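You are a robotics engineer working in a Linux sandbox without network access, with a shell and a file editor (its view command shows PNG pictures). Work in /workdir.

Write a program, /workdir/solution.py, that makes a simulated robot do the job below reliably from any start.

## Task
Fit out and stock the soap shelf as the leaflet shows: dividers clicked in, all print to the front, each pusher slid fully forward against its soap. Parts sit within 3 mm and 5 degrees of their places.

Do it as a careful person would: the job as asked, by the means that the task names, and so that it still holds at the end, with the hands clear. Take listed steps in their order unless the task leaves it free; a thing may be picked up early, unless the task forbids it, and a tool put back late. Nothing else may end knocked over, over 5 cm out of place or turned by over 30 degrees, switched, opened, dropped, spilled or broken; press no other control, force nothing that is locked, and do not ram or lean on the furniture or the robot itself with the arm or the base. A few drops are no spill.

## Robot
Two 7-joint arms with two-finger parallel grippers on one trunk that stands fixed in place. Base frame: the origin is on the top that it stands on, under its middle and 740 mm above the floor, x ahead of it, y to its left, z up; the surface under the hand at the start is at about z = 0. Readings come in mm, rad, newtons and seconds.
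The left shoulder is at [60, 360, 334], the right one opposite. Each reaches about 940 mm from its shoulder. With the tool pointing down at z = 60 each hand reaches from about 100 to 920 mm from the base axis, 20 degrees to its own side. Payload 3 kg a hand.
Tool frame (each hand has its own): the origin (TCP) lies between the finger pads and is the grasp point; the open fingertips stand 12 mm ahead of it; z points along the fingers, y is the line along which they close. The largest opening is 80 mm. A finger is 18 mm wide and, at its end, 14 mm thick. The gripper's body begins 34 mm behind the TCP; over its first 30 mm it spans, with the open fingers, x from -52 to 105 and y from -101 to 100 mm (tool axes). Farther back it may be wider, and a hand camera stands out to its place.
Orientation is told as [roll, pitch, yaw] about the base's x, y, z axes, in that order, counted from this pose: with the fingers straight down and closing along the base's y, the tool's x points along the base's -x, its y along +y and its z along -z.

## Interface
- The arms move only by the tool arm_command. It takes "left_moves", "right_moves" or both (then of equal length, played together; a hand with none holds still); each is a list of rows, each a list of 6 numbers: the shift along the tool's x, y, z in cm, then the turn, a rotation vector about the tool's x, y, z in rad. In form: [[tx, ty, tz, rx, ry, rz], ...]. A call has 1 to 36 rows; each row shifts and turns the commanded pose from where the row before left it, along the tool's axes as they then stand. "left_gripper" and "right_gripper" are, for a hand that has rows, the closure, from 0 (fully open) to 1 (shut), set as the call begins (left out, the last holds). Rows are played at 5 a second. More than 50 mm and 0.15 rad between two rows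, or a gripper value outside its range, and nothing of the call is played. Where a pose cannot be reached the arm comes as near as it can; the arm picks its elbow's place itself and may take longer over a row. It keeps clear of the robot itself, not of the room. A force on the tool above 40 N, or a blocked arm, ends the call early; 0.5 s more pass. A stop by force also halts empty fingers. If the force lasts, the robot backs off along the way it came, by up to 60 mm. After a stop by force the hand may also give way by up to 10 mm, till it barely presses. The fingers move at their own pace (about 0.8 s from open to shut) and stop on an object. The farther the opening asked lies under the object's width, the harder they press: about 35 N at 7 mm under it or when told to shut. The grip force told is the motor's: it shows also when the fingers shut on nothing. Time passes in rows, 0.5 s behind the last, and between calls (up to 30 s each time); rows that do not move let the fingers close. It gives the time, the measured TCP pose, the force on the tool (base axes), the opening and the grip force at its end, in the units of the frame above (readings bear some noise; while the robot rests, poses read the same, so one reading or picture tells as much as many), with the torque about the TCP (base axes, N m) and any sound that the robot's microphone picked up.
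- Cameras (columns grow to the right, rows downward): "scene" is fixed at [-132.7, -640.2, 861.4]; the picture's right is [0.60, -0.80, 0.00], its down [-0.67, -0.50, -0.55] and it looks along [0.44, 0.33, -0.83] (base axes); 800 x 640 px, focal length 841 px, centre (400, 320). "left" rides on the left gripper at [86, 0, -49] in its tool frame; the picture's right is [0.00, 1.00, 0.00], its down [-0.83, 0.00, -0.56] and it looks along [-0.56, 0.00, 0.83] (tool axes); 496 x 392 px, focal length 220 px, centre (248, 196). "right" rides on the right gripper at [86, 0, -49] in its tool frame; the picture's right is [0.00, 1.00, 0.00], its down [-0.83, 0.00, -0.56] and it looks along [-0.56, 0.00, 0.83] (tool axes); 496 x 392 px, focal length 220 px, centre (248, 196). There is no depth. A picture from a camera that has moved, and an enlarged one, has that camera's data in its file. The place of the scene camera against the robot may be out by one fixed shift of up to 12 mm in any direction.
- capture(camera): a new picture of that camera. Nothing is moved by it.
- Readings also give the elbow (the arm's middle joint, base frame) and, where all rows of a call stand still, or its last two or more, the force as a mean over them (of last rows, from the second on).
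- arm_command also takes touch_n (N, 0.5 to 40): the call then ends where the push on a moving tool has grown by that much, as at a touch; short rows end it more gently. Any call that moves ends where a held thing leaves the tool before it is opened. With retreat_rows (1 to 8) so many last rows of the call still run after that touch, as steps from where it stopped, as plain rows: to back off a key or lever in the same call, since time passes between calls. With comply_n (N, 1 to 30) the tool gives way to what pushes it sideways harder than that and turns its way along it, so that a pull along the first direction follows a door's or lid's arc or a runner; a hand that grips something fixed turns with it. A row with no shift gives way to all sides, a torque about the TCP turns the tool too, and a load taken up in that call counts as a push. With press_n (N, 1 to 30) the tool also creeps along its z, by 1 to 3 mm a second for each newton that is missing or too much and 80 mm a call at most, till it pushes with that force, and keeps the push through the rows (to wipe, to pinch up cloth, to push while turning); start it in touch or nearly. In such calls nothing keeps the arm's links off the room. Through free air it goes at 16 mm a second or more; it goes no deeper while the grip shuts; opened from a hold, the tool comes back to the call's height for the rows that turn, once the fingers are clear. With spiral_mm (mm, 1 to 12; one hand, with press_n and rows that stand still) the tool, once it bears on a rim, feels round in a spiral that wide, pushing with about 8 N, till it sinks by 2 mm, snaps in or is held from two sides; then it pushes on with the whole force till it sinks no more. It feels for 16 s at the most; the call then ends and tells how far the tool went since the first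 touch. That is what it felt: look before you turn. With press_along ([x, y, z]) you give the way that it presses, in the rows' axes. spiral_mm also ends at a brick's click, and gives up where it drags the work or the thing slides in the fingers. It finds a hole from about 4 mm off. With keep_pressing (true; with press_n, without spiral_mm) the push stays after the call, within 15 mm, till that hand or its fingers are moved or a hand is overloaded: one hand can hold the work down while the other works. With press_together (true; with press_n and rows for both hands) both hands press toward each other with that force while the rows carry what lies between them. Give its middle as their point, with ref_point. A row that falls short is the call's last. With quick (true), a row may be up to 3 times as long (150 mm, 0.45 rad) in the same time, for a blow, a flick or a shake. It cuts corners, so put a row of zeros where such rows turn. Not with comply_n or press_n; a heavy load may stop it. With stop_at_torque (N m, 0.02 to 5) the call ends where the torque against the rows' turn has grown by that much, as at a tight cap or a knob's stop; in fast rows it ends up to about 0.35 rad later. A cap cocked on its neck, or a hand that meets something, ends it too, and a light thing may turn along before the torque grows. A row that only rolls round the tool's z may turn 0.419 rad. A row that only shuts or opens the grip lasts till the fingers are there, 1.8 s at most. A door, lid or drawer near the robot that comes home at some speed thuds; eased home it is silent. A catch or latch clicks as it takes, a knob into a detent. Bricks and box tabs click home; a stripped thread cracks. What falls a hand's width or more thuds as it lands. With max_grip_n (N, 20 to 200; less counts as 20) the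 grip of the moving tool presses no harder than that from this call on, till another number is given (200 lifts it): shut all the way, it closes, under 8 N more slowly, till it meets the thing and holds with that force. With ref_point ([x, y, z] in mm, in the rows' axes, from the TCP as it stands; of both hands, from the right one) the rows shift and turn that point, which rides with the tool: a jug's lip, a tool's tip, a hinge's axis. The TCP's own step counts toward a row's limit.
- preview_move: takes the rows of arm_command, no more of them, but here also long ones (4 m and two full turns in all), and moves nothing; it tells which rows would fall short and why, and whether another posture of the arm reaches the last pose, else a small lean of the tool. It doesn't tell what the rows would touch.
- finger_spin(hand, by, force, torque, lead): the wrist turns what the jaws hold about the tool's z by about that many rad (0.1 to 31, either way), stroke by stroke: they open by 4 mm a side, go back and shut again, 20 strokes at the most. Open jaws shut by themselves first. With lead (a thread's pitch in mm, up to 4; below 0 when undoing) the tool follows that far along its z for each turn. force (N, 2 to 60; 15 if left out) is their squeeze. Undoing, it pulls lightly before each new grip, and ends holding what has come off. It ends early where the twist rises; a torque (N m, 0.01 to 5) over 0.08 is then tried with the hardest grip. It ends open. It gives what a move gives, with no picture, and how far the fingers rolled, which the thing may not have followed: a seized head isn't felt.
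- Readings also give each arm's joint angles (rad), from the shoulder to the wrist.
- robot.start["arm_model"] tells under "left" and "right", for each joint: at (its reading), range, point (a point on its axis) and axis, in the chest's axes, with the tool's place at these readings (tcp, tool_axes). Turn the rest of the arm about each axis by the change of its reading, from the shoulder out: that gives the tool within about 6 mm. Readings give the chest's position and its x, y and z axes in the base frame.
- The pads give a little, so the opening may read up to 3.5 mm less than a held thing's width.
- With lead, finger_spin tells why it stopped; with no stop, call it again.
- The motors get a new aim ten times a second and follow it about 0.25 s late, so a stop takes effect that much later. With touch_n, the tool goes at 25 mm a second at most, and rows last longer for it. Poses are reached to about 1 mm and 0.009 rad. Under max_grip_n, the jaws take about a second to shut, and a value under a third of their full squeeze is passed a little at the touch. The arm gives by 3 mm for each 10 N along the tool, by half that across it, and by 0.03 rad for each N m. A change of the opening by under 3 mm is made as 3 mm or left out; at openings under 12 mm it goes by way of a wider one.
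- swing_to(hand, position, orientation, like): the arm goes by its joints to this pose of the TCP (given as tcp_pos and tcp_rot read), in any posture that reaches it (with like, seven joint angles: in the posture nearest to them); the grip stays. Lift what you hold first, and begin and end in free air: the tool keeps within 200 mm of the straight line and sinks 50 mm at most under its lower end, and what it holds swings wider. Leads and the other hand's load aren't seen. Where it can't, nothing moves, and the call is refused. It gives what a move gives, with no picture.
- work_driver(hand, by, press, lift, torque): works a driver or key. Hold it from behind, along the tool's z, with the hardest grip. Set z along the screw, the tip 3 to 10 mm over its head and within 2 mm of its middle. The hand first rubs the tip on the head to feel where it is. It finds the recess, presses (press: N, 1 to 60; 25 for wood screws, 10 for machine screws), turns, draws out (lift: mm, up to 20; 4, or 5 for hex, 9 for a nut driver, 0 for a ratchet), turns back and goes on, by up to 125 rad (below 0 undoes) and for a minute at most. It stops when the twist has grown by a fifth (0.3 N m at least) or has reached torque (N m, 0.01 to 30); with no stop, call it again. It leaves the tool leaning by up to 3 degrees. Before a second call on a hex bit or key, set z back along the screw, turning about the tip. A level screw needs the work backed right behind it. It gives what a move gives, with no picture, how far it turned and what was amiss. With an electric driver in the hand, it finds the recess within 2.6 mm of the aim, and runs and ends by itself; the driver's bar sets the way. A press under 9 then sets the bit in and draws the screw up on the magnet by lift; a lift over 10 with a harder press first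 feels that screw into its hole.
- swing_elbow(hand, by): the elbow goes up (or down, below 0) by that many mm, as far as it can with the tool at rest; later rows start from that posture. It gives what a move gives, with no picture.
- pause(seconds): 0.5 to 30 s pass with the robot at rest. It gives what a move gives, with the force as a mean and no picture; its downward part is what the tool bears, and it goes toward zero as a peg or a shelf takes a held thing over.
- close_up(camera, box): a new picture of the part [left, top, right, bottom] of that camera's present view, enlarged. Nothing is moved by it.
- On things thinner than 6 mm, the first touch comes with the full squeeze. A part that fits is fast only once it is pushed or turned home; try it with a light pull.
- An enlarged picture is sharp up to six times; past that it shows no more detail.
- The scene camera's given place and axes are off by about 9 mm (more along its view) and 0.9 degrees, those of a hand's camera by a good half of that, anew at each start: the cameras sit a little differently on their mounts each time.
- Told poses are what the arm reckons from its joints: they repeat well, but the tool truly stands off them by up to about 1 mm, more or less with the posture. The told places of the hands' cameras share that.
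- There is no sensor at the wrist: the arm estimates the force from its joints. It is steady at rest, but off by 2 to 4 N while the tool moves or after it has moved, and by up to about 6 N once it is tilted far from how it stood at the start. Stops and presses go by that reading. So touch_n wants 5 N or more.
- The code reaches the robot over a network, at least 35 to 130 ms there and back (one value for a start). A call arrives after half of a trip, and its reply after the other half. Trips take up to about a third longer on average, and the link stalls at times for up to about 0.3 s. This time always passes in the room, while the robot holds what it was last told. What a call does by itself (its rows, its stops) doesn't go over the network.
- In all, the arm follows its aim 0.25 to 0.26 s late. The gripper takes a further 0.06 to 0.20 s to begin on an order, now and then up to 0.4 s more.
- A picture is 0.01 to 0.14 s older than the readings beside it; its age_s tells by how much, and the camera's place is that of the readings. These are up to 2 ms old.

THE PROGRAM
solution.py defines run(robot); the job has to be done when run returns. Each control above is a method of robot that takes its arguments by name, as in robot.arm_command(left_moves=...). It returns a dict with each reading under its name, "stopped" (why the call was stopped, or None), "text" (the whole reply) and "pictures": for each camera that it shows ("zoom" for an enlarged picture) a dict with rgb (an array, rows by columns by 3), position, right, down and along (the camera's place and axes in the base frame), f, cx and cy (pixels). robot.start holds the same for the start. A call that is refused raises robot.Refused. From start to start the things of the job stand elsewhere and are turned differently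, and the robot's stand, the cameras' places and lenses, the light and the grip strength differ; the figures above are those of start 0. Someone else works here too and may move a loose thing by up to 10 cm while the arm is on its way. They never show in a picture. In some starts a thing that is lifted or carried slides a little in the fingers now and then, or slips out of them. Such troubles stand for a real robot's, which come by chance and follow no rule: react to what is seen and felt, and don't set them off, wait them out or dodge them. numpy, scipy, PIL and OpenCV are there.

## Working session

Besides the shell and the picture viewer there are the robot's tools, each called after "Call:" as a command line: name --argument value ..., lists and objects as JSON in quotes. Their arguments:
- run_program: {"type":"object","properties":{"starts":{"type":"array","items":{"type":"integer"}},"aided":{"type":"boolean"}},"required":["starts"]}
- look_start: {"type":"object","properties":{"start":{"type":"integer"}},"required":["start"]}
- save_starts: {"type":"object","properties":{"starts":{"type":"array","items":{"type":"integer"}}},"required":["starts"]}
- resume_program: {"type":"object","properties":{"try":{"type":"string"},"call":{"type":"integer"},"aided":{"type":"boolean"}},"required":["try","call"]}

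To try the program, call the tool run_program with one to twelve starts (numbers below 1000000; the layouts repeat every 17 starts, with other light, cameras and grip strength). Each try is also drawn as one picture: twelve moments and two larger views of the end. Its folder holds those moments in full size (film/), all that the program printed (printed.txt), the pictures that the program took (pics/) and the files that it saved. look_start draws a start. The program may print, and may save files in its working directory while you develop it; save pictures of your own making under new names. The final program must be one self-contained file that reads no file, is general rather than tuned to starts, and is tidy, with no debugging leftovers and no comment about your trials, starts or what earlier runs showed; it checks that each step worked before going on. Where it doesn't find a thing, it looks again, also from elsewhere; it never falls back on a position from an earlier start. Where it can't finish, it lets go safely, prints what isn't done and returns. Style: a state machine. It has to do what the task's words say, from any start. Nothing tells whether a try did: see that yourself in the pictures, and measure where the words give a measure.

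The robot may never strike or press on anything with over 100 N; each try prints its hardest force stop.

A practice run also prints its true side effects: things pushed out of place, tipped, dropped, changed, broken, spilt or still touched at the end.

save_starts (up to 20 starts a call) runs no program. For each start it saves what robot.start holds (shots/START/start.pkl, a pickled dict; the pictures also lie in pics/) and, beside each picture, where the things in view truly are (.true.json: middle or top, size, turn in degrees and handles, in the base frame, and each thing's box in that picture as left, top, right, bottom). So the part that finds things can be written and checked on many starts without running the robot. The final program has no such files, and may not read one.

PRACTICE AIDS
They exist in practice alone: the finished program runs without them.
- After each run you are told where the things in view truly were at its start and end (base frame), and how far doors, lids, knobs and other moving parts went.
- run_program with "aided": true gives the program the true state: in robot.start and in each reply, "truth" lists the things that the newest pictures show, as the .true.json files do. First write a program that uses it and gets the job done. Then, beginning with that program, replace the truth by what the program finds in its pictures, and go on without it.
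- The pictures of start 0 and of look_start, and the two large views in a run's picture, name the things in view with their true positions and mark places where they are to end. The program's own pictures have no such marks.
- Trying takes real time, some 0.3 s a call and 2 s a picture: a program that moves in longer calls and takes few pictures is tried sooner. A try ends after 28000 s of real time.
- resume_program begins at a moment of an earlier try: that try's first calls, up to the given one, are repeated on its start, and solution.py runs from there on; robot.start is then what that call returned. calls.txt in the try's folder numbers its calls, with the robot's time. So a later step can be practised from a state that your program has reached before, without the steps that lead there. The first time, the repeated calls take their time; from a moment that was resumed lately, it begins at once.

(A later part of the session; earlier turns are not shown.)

View /workdir/v/a.png

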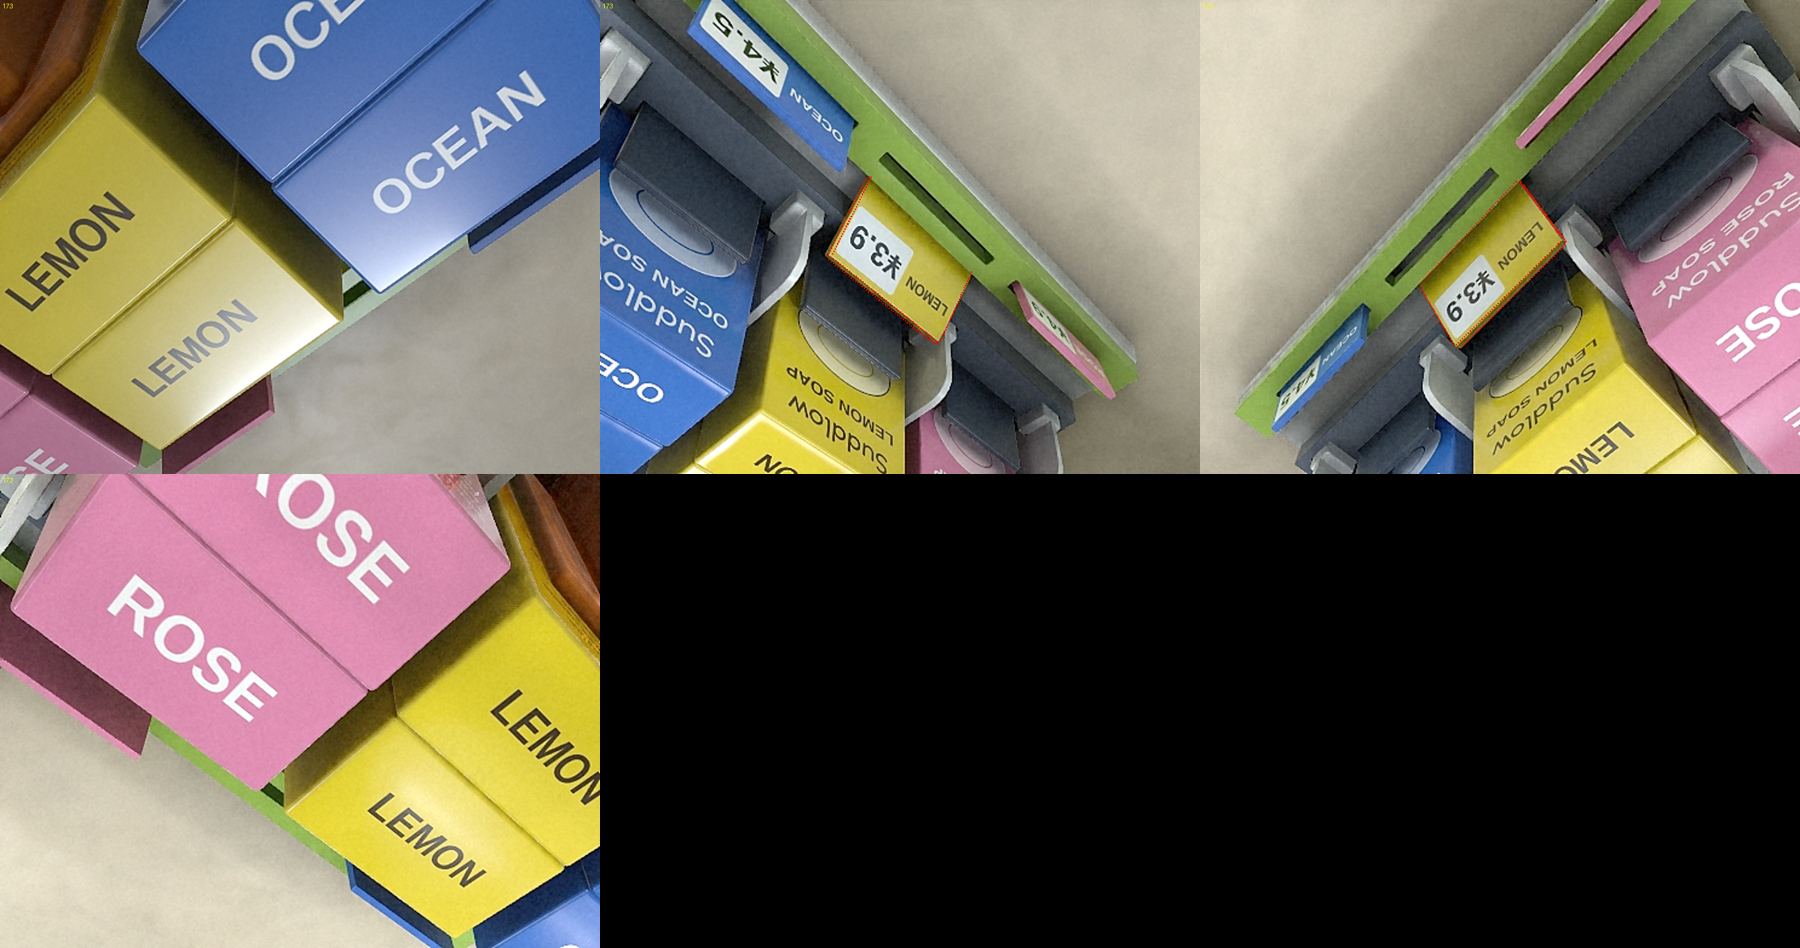

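```bash
cd /workdir; wc -l src/*.py; cat src/70_job.py
```

```text
    18 src/00_head.py
   127 src/10_geometry.py
   118 src/20_chain.py
   241 src/30_shapes.py
   421 src/40_vision.py
   156 src/45_fallen.py
   311 src/50_arms.py
   333 src/60_scene.py
   326 src/65_plans.py
   111 src/68_crew.py
   604 src/70_job.py
     5 src/90_run.py
  2771 total


# ----------------------------------------------------------------------------------- the job

WHOLE_TABLE = (0, 720, -720, 720, 3.0)
CALIBRATION = ((0, 0, 250, 90), (1.5, 0, 250, -90), (2.8, 0, 250, 90),     # yaw, lean, distance, side step
               (0, 25, 380, -90), (-1.5, 0, 250, -90), (-2.8, 0, 250, 90))
SEARCH = ((0, 0), (0, 1.6), (0, -1.6), (1.1, 0), (-1.1, 0), (2.2, 0), (-2.2, 0),
          (0, 3.4), (0, -3.4), (3.4, 0), (-3.4, 0))
MOST_TROUBLES = 30
UPRIGHT = {SIGN: 3.2, TICKET: 1.6}     # how far a top may stand from the middle of its slot


class Stuck(Exception):
    """The job cannot be finished."""


class Job(Crew):
    """The state machine. Each state is a method that returns the next state."""

    def __init__(self, robot):
        super().__init__(robot)
        self.refused, self.steps = robot.Refused, leaflet_steps()
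        self.outlooks, self.views, self.calibrated = list(OUTLOOKS), [], []
        self.wanted, self.dislodged, self.barred = [], [], collections.defaultdict(set)
        self.part = self.place = self.leg = self.busy = None
        self.leaning, self.leans, self.misses = {}, collections.defaultdict(list), collections.Counter()
        self.troubles = self.setbacks = self.inspections = 0

    def run(self, state):
        while state:
            DEV.state(self, state)  # dev
            try:
                state = state()
            except (Trouble, self.refused) as why:
                DEV.log('TROUBLE', why)  # dev
                print(f'{why}; trying again')
                self.troubles, self.setbacks = self.troubles + 1, self.setbacks + 1
                state = (self.recover if self.troubles < MOST_TROUBLES else
                         self.give_up if self.troubles < MOST_TROUBLES + 3 else self.report)
            except Stuck as why:
                DEV.log('STUCK', why)  # dev
                print(why)
                self.troubles, state = MOST_TROUBLES, self.give_up

    # ---- finding the things

    def survey(self):
        """Look over the table, each time from new points."""
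        if not self.outlooks:
            raise Stuck('not all the things of the job are to be seen')
        if not self.views:
            for arm in self.arms:
                arm.glide(raised(arm.pose, 400 - arm.pose[2, 3]))
        self.views += self.look_over(self.outlooks.pop(0))
        if not (self.locate(self.scene.shelf) and self.locate(self.scene.leaflet)):
            return self.survey
        self.unseen = [unseen(0, 740, -700, 700, 165)]
        return self.calibrate

    def locate(self, thing):
        """Find a thing in the views of the table, or else from close by where it seems likeliest."""
        scene = self.scene
        if thing.stands() or scene.find(thing, self.views, Ground(*WHOLE_TABLE)):
            return True
        views = self.look_round(scene.likeliest, 330)
        return bool(views) and scene.find(thing, views, ground_round(scene.likeliest))

    def calibrate(self):
        """Learn how each camera sits on its hand, from views of the shelf all round."""
        shelf = self.scene.shelf
        middle = apply(shelf.pose, (-15, 0, RAIL_Z))
        for arm in (arm for arm in self.arms if arm not in self.calibrated):
            views = []
            self.park(arm.other)
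            for yaw, lean, distance, aside in CALIBRATION:
                if self.visit(arm, [viewpoint(middle, distance + more, yaw * less, lean) @ frame(y=y)
                                    for y in (aside, 0) for less in (1, 0.85) for more in (0, 50)]):
                    views.append(arm.look(shelf.corners(18)))
            self.park(arm)
            if not self.scene.calibrate(arm.camera, views):
                shelf.seat, self.views = None, []
                return self.survey
            self.calibrated.append(arm)
        return self.take_stock

    def take_stock(self):
        """Find the holders, and with them the parts in them, and the soap."""
        scene = self.scene
        scene.find(scene.leaflet, self.views, Ground(*WHOLE_TABLE))
        if not all([self.locate(thing) for thing in (scene.stand, scene.rack, scene.holder, *scene.boxes)]):
            return self.survey
        scene.name_tickets(self.views)
        DEV.scene(self)  # dev
        self.unseen, self.outlooks, self.views = [], None, []
        return self.next_step

    def search(self):
        """Find a part that has fallen or been moved, and see what else has changed there."""
        scene, part = self.scene, self.scene.lost()[0]
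        was_at = apply(part.last_seen[0], part.shape.middle)
        for point, reach in self.likely_spots(part):
            x, y = point[:2]
            self.unseen = [unseen(x - 150, x + 150, y - 150, y + 150, 150)]
            views = self.look_round(point * (1, 1, 0), 330)
            if scene.hunt(part, views, point, reach):
                middle, corners = part.middle(), part.corners(25)
                scene.review(views, point, reach, part)
                scene.lose(part, part.last_seen[-1])
                if scene.hunt(part, self.look_round(middle, 270, corners), middle, 40):
                    self.unseen = []
                    if np.linalg.norm(part.middle() - was_at) > 8:
                        self.barred[part].clear()
                    self.note_if_placed(part)
                    return self.next_step
        raise Stuck(f'the {part.name} is not to be found')

    def likely_spots(self, part):
        yield apply(part.last_seen[0], part.shape.middle), 230
        for outlooks in OUTLOOKS[:2]:
            hunt = Hunt(self.look_over(outlooks), part, self.scene.things())
            for seed in hunt.seeds(np.array([200.0, 0, 0]), 700, 3):
                yield seed, 120

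    def note_if_placed(self, part):
        """A part that has come to stand in an empty place of its own may stay there."""
        for place in itertools.chain(*self.steps):
            distance, angle = apart(self.scene.shelf.pose @ place.seat, part.pose)
            if (place.takes(part) and not place.filled() and part.shape is not DIVIDER
                    and len(part.flips) == 1 and distance < 4 and angle < 0.07 + MOST_LEAN.get(part.shape, 0)):
                place.fill(part, self.scene.shelf)

    # ---- choosing what to do

    def next_step(self):
        if self.scene.lost():
            return self.search
        for step in self.steps:
            self.wanted = [place for place in step if not place.filled()]
            if self.wanted:
                return self.push if self.wanted[0].shape is PUSHER else self.choose
        return self.inspect

    def planner(self, part, place):
        return Planner(self.arms, self.busy, self.obstacles(part), part,
                       self.scene.shelf.pose @ place.seat, place.rim, self.barred[part])

    def choose(self):
        """Settle on a part, its place, the arm and the grip. What has fallen comes first."""
        free = [part for part in self.scene.parts if part.host is not self.scene.shelf]
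        firsts = {place.flavour: place for place in reversed(self.wanted)}.values()
        fallen = [part for part in free if part.last_seen]
        for parts, places in ((fallen, self.wanted), (free, firsts), (free, self.wanted)):
            planners = [(self.planner(part, place), place)
                        for place, part in itertools.product(places, parts) if place.takes(part)]
            best = np.inf, None, None, None
            for way, good_enough in ((Planner.direct, 0), (Planner.relayed, HAND_OVER_COST + 5)):
                for planner, place in planners:
                    if best[0] > good_enough + 3.5:
                        best = min(best, (*way(planner), planner.part, place), key=lambda plan: plan[0])
            if best[1]:
                _, (self.leg, *_), self.part, self.place = best
                DEV.log('  plan', self.part.name, self.part.pose[:2, 3].round(), self.place.name, 'cost %.1f' % best[0], [(l.arm.side, l.grip.label, l.short, round(l.lift)) for l in best[1]])  # dev
                return self.approach
        fallen = [part for part in fallen if any(place.takes(part) for place in self.wanted)] or fallen
        self.part = min(fallen, key=self.dislodged.count, default=None)
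        if self.part and self.dislodged.count(self.part) < 5:
            return self.dislodge
        if any(self.barred.values()):
            self.barred.clear()
            raise Trouble(f'no grip has served for the {self.wanted[0].name}')
        raise Stuck(f'no grip serves for the {self.wanted[0].name}')

    def dislodge(self):
        """Draw a fallen part that cannot be gripped into the open, with a fingertip on top of it."""
        part = self.part
        self.dislodged.append(part)
        arm, ends = self.reach_in(drags(part, self.obstacles(part), np.random.default_rng(len(self.dislodged))))
        if arm:
            start, shift = ends
            DEV.log('   drag', part.name, part.middle(), shift[:3, 3], angles_of(start @ FINGERS_DOWN))  # dev
            self.scene.lose(part, shift @ part.pose)
            if arm.glide(raised(start, 8), 5, touch_n=7):
                raise Trouble(f'the fingers met something over the {part.name}')
            arm.glide(raised(start, -6), 2, touch_n=7)
            DEV.log('   touched', arm.pose[:3, 3] - start[:3, 3], arm.force)  # dev
            arm.glide(raised(arm.pose, -3))
            arm.glide(shift @ arm.pose, 5, touch_n=15)
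            DEV.log('   dragged', arm.pose[:3, 3] - start[:3, 3], arm.force)  # dev
            arm.move(above(arm.pose, 75), 10)
            self.back_off()
        return self.next_step

    # ---- taking a part

    def approach(self):
        """Go above the part and see whether it is still where it was."""
        scene, part, (_, arm, grip, opening, _, lift) = self.scene, self.part, self.leg
        self.busy, planned = arm, part.pose
        self.park(arm.other, planned)
        arm.jaws(opening)
        if not self.go(arm, path_from(planned @ grip.tool, lift)):
            self.barred[part].add(('take', arm, grip.kind))
            return self.choose
        if part.host:
            views = [arm.look(part.host.corners(10))]
            seen = scene.sight(part.host, views, (10, 10, 1, 0, 0, 0.06)) is not None
        else:
            seen = scene.sight_part(part, [arm.look(part.corners(16))], 10, 0.2)
        if not seen:
            self.miss(part)
        distance, angle = apart(planned, part.pose)
        return self.choose if distance > 12 or angle > 0.2 else self.grasp

    def grasp(self):
        scene, part, (_, arm, grip, opening, _, lift) = self.scene, self.part, self.leg
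        self.barred[part].add(('take', arm, grip.kind))
        arm.move(above(part.pose @ grip.tool, grip.overlap + 14))
        pose = scene.pose_of(part, [arm.look(part.corners(1))], 3, 0.04)
        if pose is None:
            self.miss(part)
        take = pose @ grip.tool
        arm.move(above(take, grip.overlap + 5))
        stopped = arm.glide(above(take, -3 * grip.pinch), 2 if grip.pinch else 5, touch_n=7)
        if stopped and (not grip.pinch or arm.pose[2, 3] > take[2, 3] + 3):
            raise Trouble(f'the fingers met something beside the {part.name}')
        if not self.close_on(arm, grip, pose):
            arm.jaws(opening)
            scene.lose(part)
            raise Trouble(f'the fingers did not close on the {part.name}')
        self.barred[part].clear()
        part.last_seen, start = [pose], arm.pose
        arm.move(above(start, 30), 8)
        arm.move(above(start, lift), 20)
        return self.hold

    def miss(self, part):
        """The first time a look round may clear it up; the second time the part is searched for."""
        self.misses[part] += 1
        if self.misses[part] % 2 == 0:
            self.scene.lose(part)
        raise Trouble(f'the {part.name} is not where it was')

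    def close_on(self, arm, grip, pose):
        """Shut the fingers on the part, and tell whether they have it."""
        arm.jaws(0, 20 if grip.edgewise else 200)
        DEV.log('   closed', arm.width, arm.force, step_of(inverse(grip.tool) @ inverse(pose) @ arm.pose))  # dev
        if abs(arm.width - grip.width) > 2.5:
            return False
        self.part.seat, self.part.host = grip.squared(inverse(arm.pose) @ pose), arm
        arm.load, arm.grip, self.busy = self.part, grip, arm
        return True

    # ---- with the part in a hand

    def hold(self):
        """See how the part sits in the hand, and find the way on from there."""
        arm, part = self.busy, self.part
        if not self.scene.sight_load(part, [arm.look(part.corners(8))], first=True) and self.setbacks > 1:
            self.set_down(arm)
            raise Trouble(f'the {part.name} is not to be made out in the hand')
        if len(part.flips) > 1:
            return self.show
        distance, angle = apart(arm.grip.tool, inverse(part.seat))
        grip = arm.grip if distance < 3 and angle < 0.06 else arm.grip.at(part.seat)
        planner = self.planner(part, self.place)
        self.leg = planner.leg('give', arm, grip)
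        if self.leg:
            return self.carry
        for passes in PASSES:
            legs = planner.onward(arm, grip, passes)[1]
            if legs:
                self.leg = legs[0]
                self.barred[part].add(('pass', grip.kind, self.leg.grip.kind))
                DEV.log('  onward', [(l.arm.side, l.grip.label, l.short, round(l.lift)) for l in legs])  # dev
                return self.hand_over
        self.set_down(arm)
        raise Trouble(f'the {part.name} cannot be put in as it is held')

    def show(self):
        """Let the other camera see on which side the print is."""
        arm, part = self.busy, self.part
        doubts = len(part.flips)
        face = PRINTS[part.shape][0]
        if self.meet(arm, [face @ viewpoint(np.zeros(3), 170, yaw, 0) for yaw in np.arange(8) * np.pi / 4]):
            views = [arm.other.look(part.corners(10))]
            self.scene.sight_load(part, views, first=True)
            self.park(arm.other, arm.pose)
        if len(part.flips) == doubts:
            part.flips = part.flips[:1]
        return self.hold

    def hand_over(self):
        """Pass the part to the other hand, which takes it as it has to be put in."""
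        giver, part, (_, taker, grip, *_) = self.busy, self.part, self.leg
        taker.jaws(grip.wide)
        if not self.meet(giver, [grip.tool]):
            return self.hold
        pose = part.pose
        for back, shift in ((60, 8), (grip.overlap + 8, 3)):
            pose = self.scene.pose_in_air(part, pose, [taker.look(part.corners(8))], shift)
< truncated lines 316-329 >
...set_down(self, arm):
        """Lower the load onto a free spot of the table, and let go of it."""
        part, ground, things = arm.load, Ground(180, 560, -480, 481, 40.0), self.obstacles()
        spots = ground.xy[ground.clear_of(blocks_of(things), part.shape.high.max() / 2 + 70, 5)
                          & ~ground.clear_of([table_under(things, 150)], 0, -1)]
        for x, y in sorted(spots, key=lambda spot: np.linalg.norm(spot - arm.pose[:2, 3]))[:12]:
            tool = frame(x, y, 0, yaw_of(arm.pose @ FINGERS_DOWN)) @ FINGERS_DOWN
            tool = raised(tool, -min(part.shape.foot(tool @ part.seat), -12))
            self.park(arm.other, tool)
            if self.go(arm, path_from(tool, SAFE_Z)):
                arm.move(raised(tool, 15))
                break
        arm.glide(raised(arm.pose, -5 - part.shape.foot(part.pose)), 5, touch_n=7)
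        self.scene.lose(part)
        arm.load = None
        arm.jaws(arm.grip.wide)

    # ---- putting it into the shelf

    def carry(self):
        arm, part = self.busy, self.part
        goal = self.scene.shelf.pose @ self.place.seat
        self.park(arm.other, goal)
        if self.go(arm, path_from(goal @ inverse(part.seat), self.leg.lift)):
            return self.insert
        self.barred[part].add(('give', arm, self.leg.grip.kind))
        return self.hold

    def shelf_seen(self, views, spread):
        """The shelf's pose as these pictures have it; after a setback, else as the look round had it."""
        pose = self.scene.sight(self.scene.shelf, views, spread)
        if pose is None and not self.setbacks:
            raise Trouble('the shelf is not where it was')
        return self.scene.shelf.pose if pose is None else pose

    def insert(self):
        """Line the part up over its place and feel it in, trying a little to each side if need be."""
        arm, part, place, short = self.busy, self.part, self.place, self.leg.short
        depth = place.rim - place.seat[2, 3]
        goal = self.shelf_seen([arm.look(self.scene.shelf.corners(0))],
                               (8, 8, 2, 0.005, 0.005, 0.03)) @ place.seat
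        views = [arm.look(part.corners(8))]
        if arm.grip.width < 10 and (self.setbacks or part.shape is not DIVIDER):
            views += self.look_across(arm)
        planned = part.pose
        if not self.scene.sight_load(part, views, first=len(views) > 1) and self.setbacks < 3:
            raise Trouble(f'the {part.name} does not sit in the hand as it did')
        if apart(planned, part.pose)[1] > 0.2:
            return self.hold
        if arm.glide(goal @ frame(z=depth + 10) @ inverse(part.seat), 5, touch_n=9):
            raise Trouble(f'the {part.name} met something over its place')
        views = [arm.look(), arm.look(part.corners(8))]
        goal = self.shelf_seen(views, (2, 2, 2, 0.005, 0.005, 0.01)) @ place.seat
        self.scene.sight_load(part, views[1:])

        def height():
            return (inverse(goal) @ part.pose)[2, 3]

        def sink(by, pace, **options):
            return arm.glide(raised(arm.pose, -by), pace, **options)

        enough, arm.snapped = max(short + 1, depth - 5), False
        for dx, dy in SEARCH:
            for over in (5, 3, 1.5):
                if (arm.glide(goal @ frame(dx, dy, depth + over) @ inverse(part.seat), 3, touch_n=10)
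                        and height() > depth + 5.5 and self.setbacks < 4):
                    raise Trouble(f'the {part.name} met something over its place')
            sink(height() - (short or -6), 4 if part.shape is BOX else 2, touch_n=7)
            DEV.log('   touched', part.name, (dx, dy), (inverse(goal) @ part.pose)[:3, 3], depth)  # dev
            if height() > enough and part.shape is not BOX:
                sink(7, 1, touch_n=20 if part.shape is DIVIDER else 13, comply_n=1)
                DEV.log('   complied', (inverse(goal) @ part.pose)[:3, 3])  # dev
            if arm.snapped or -4 < height() < enough:
                break
            arm.glide(raised(arm.pose, depth + 5 - min(0, height())), 4)
            self.scene.sight_load(part, [arm.look(part.corners(8))])
        else:
            if self.setbacks:
                self.barred[part].add(('give', arm, self.leg.grip.kind))
            raise Trouble(f'the {part.name} did not go in')
        if part.shape is DIVIDER:
            for force in (27, 36):
                if not arm.snapped:
                    sink(height() + force / 2, 1.5, touch_n=force)
            if not arm.snapped:
                raise Trouble('the divider did not click in')
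        elif height() > short + 1:
            sink(height() - (short or -3), 2, touch_n=10)
            if height() > short + 5 and self.setbacks < 2:
                raise Trouble(f'the {part.name} did not go all the way in')
        DEV.log('   seated', (inverse(goal) @ part.pose)[:3, 3], DEV.text[:40])  # dev
        if part.shape is STOP:     # with its foot at the rear of the slot it cannot fall against the soap
            arm.glide(goal @ frame(1.2) @ inverse(goal) @ arm.pose)
        return self.release

    def release(self):
        arm, part, scene = self.busy, self.part, self.scene
        arm.load, part.last_seen = None, []
        self.place.fill(part, scene.shelf)
        arm.jaws(self.leg.opening)
        start = arm.pose
        arm.move(above(start, 30), 10)
        arm.glide(above(start, self.leg.lift - 10))
        if part.shape is not DIVIDER and scene.gone(part, [arm.look(part.corners(5))]):
            scene.lose(part)
            raise Trouble(f'the {part.name} does not stand in its place')
        self.setbacks = 0
        return self.next_step

    # ---- with the shut fingers

    def reach_in(self, ways, opening=0):
        """Bring a hand to the top of the easiest of the first ways: each is a cost, a path out and an aim.

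        Gives the arm and that aim, or nothing twice.
        """
        things, options = self.obstacles(), []
        for (cost, path, aim), arm in itertools.product(itertools.islice(ways, 40), self.arms):
            space = Space(arm, things, arm.balls(opening), arm.other.rest_for(path[0]))
            cost += space.postures(path)[1].min(initial=np.inf) + crowding(path[0])
            if np.isfinite(cost):
                options.append((cost + 0.4 * (arm is not self.busy), arm, path, aim))
        for _, arm, path, aim in by_cost(options)[:6]:
            self.busy = arm
            self.park(arm.other, path[0])
            arm.jaws(opening)
            if self.go(arm, path):
                return arm, aim
        return None, None

    def push(self):
        """Slide a pusher forward with the shut fingers until its soap stands at the front."""
        scene, place = self.scene, self.wanted[0]
        pusher = next(pusher for pusher in scene.pushers if place.takes(pusher))
        ways = []
        for yaw in (0, np.pi):
            behind_it = frame(PUSHER.high[0] + 9, 0, 77 - RUNNER_Z, yaw) @ FINGERS_DOWN
            start, end = pusher.pose @ frame(5) @ behind_it, scene.shelf.pose @ place.seat @ behind_it
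            path = [between(end, start, share) for share in (0, 0.33, 0.66)] + path_from(start, 65)
            ways.append((0, path, behind_it))
        arm, behind_it = self.reach_in(ways)
        if not arm:
            raise Trouble(f'there is no way to the {pusher.name}')
        shelf = self.shelf_seen([arm.look()], (8, 8, 2, 0.005, 0.005, 0.03))
        start = shelf @ pusher.seat @ frame(5) @ behind_it
        arm.move(raised(start, 20))
        if arm.glide(start, 5, touch_n=7):
            raise Trouble(f'the fingers met something behind the {pusher.name}')
        end = shelf @ place.seat @ frame(-3) @ behind_it
        for _ in range(6):
            stopped = arm.glide(end, 4, touch_n=6)
            DEV.log('   pushed', (inverse(shelf @ place.seat @ behind_it) @ arm.pose)[:3, 3], arm.force)  # dev
            if not stopped or apart(arm.pose, end)[0] < 6:
                break
        reached = arm.pose
        arm.glide(shelf @ frame(4) @ inverse(shelf) @ arm.pose)
        arm.glide(raised(arm.pose, 70))
        for box in scene.contents(scene.shelf):
            if box.shape is BOX and box.flavour == place.flavour:
                box.seat[0, 3] = LANE_FRONT + (16 if box.seat[0, 3] < -30 else 48)
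        place.fill(pusher, scene.shelf)
        shelf = self.shelf_seen([arm.look()], (8, 8, 2, 0.005, 0.005, 0.03))
        left = (inverse(shelf @ place.seat) @ reached @ inverse(behind_it))[0, 3]
        DEV.log('   pusher left', left)  # dev
        if left > 2:
            pusher.seat = frame(left) @ place.seat
            raise Trouble(f'the {pusher.name} is not fully forward')
        return self.next_step

    # ---- the end, and troubles

    def inspect(self):
        """Look at the finished shelf from all sides."""
        self.inspections += 1
        if self.inspections > 6:
            raise Stuck('the shelf does not pass the last look')
        middle, self.leaning = self.scene.shelf.middle(), {}
        self.scene.review(self.look_round(middle, 380, self.scene.shelf.corners(50)), middle, 150)
        return self.next_step if self.scene.lost() else self.gauge

    def gauge(self):
        """See from straight above how the sign and the tickets stand in their loose slots."""
        scene, shelf = self.scene, self.scene.shelf
        self.leaning = {}
        for shape, x, z in ((SIGN, SIGN_X, 130), (TICKET, TICKET_X, STRIP_Z)):
            plates = [part for part in scene.contents(shelf) if part.shape is shape]
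            arm = self.hover(apply(shelf.pose, (x, 0, z)), yaw_of(shelf.pose))
            view = arm.look(np.concatenate([part.corners(15) for part in plates]))
            seen = scene.sight(shelf, [view], (4, 4, 2, 0.005, 0.005, 0.02))
            for part in plates:
                lean = scene.lean_of(part, shelf.pose if seen is None else seen, arm.look(part.corners(10)))
                if lean is None:
                    scene.lose(part)
                elif abs(lean) > UPRIGHT[shape] + 0.15 * min(len(self.leans[part]), 4):
                    self.leaning[part] = lean
        return self.next_step if scene.lost() else self.straighten

    def hover(self, point, yaw):
        """Bring a camera straight over a point, and give its arm."""
        poses = [viewpoint(point, distance, yaw + quarter * np.pi / 2, 20 * (1 - quarter % 2))
                 for distance in (200, 260) for quarter in (1, -1, 0, 2)]
        for arm in sorted(self.arms, key=lambda arm: arm is not self.busy):
            self.park(arm.other, frame(*point))
            if self.visit(arm, poses):
                self.busy = arm
                return arm
        raise Trouble('there is no way to look down on the shelf')

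    def straighten(self):
        """Set the plates that lean upright, the sign last. Each try learns from those before it."""
        parts = [part for part in self.leaning if len(self.leans[part]) < 8]
        for part in [part for part in parts if part.shape is not SIGN] or parts:
            self.leans[part].append(np.sign(self.leaning[part]))
            amend = -0.7 * sum(self.leans[part][1:])
            if part.shape is SIGN:
                self.rock(part, 1.2 + amend)
            else:      # tipped back first, a ticket has its foot at the front wall of the slot
                self.tip(part, -1, 2.7 + amend)
                self.tip(part, 1, -1.2 + amend)
        return self.gauge if parts else self.finish

    def rock(self, sign, rest):
        """Tip the sign forward between open fingers, which sets its foot against the slot's rear wall,
        and then back until its top is so far behind the slot's middle."""
        tools = [frame(0, 0, SIGN.height, yaw) @ FINGERS_DOWN for yaw in (np.pi / 2, -np.pi / 2)]
        arm, tool = self.reach_in([(0, path_from(sign.pose @ tool, 75), tool) for tool in tools], 34)
        if arm:
            arm.move(raised(sign.pose @ tool, 20))
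            if not arm.glide(sign.pose @ tool, 4, touch_n=7):
                slack = (arm.width - 3) / 2
                for top in (-9 - slack, slack - 3):
                    arm.glide(sign.pose @ frame(top) @ tool, 2, touch_n=7)
                arm.ease(sign.pose @ frame(slack + rest) @ tool)
                arm.glide(sign.pose @ tool, 3)
            arm.move(raised(arm.pose, 70), 10)

    def tip(self, ticket, side, rest):
        """Push a ticket's top with the shut fingers from one side, to so far behind its slot's middle."""
        shelf, things, aside = self.scene.shelf.pose, self.obstacles(ticket), frame(8 * side)
        ways = by_cost((cost + crowding(shelf @ end), [shelf @ end, *path_from(shelf @ aside @ end, 75)], end)
                       for cost, end in nudges(ticket.seat @ frame(rest), side))
        ways = (way for way in ways if min(hand_room(things, pose, 0, (0, 20, 45)) for pose in way[1][:2]) > 2)
        arm, end = self.reach_in(ways)
        if arm:
            DEV.log('   shelf was', shelf[:3, 3])  # dev
            shelf = self.shelf_seen([arm.look()], (4, 4, 2, 0.005, 0.005, 0.02))
            DEV.log('   shelf seen', shelf[:3, 3])  # dev
            start, end = shelf @ aside @ end, shelf @ end
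            arm.move(raised(start, 12))
            if not arm.glide(start, 4, touch_n=7):
                arm.ease(end)
                DEV.log('   nudged', ticket.name, side, arm.pose[:3, 3], step_of(end)[3:])  # dev
                arm.glide(between(start, end, 0.3), 1)
            arm.move(raised(arm.pose, 70), 10)

    def get_clear(self):
        """Open the fingers from which a part has slipped, and back off."""
        for arm in (arm for arm in self.arms if arm.has_lost_load()):
            self.scene.lose(arm.load, self.scene.shelf.pose @ self.place.seat, *arm.load.last_seen)
            arm.load = None
            arm.jaws(arm.grip.loose)
        self.back_off()

    def recover(self):
        """Get clear, see how things stand where the trouble was, and go on from there."""
        self.get_clear()
        if self.outlooks is not None:
            return self.survey
        if not self.scene.lost():
            point = self.busy.pose[:3, 3] * (1, 1, 0)
            self.scene.review(self.look_round(point, 330), point, 230)
        return self.hold if self.busy.load else self.next_step

    def give_up(self):
        """Let go safely of what is held."""
        self.get_clear()
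        for arm in (arm for arm in self.arms if arm.load):
            self.set_down(arm)
            self.back_off()
        return self.finish

    def finish(self):
        for arm in self.arms:
            self.park(arm)
        return self.report

    def report(self):
        missing = [place.name for place in itertools.chain(*self.steps) if not place.filled()]
        missing += [f'{part.name} (it leans)' for part in self.leaning]
        print('Not done: ' + ', '.join(missing) if missing else 'The shelf is fitted out and stocked.')
```

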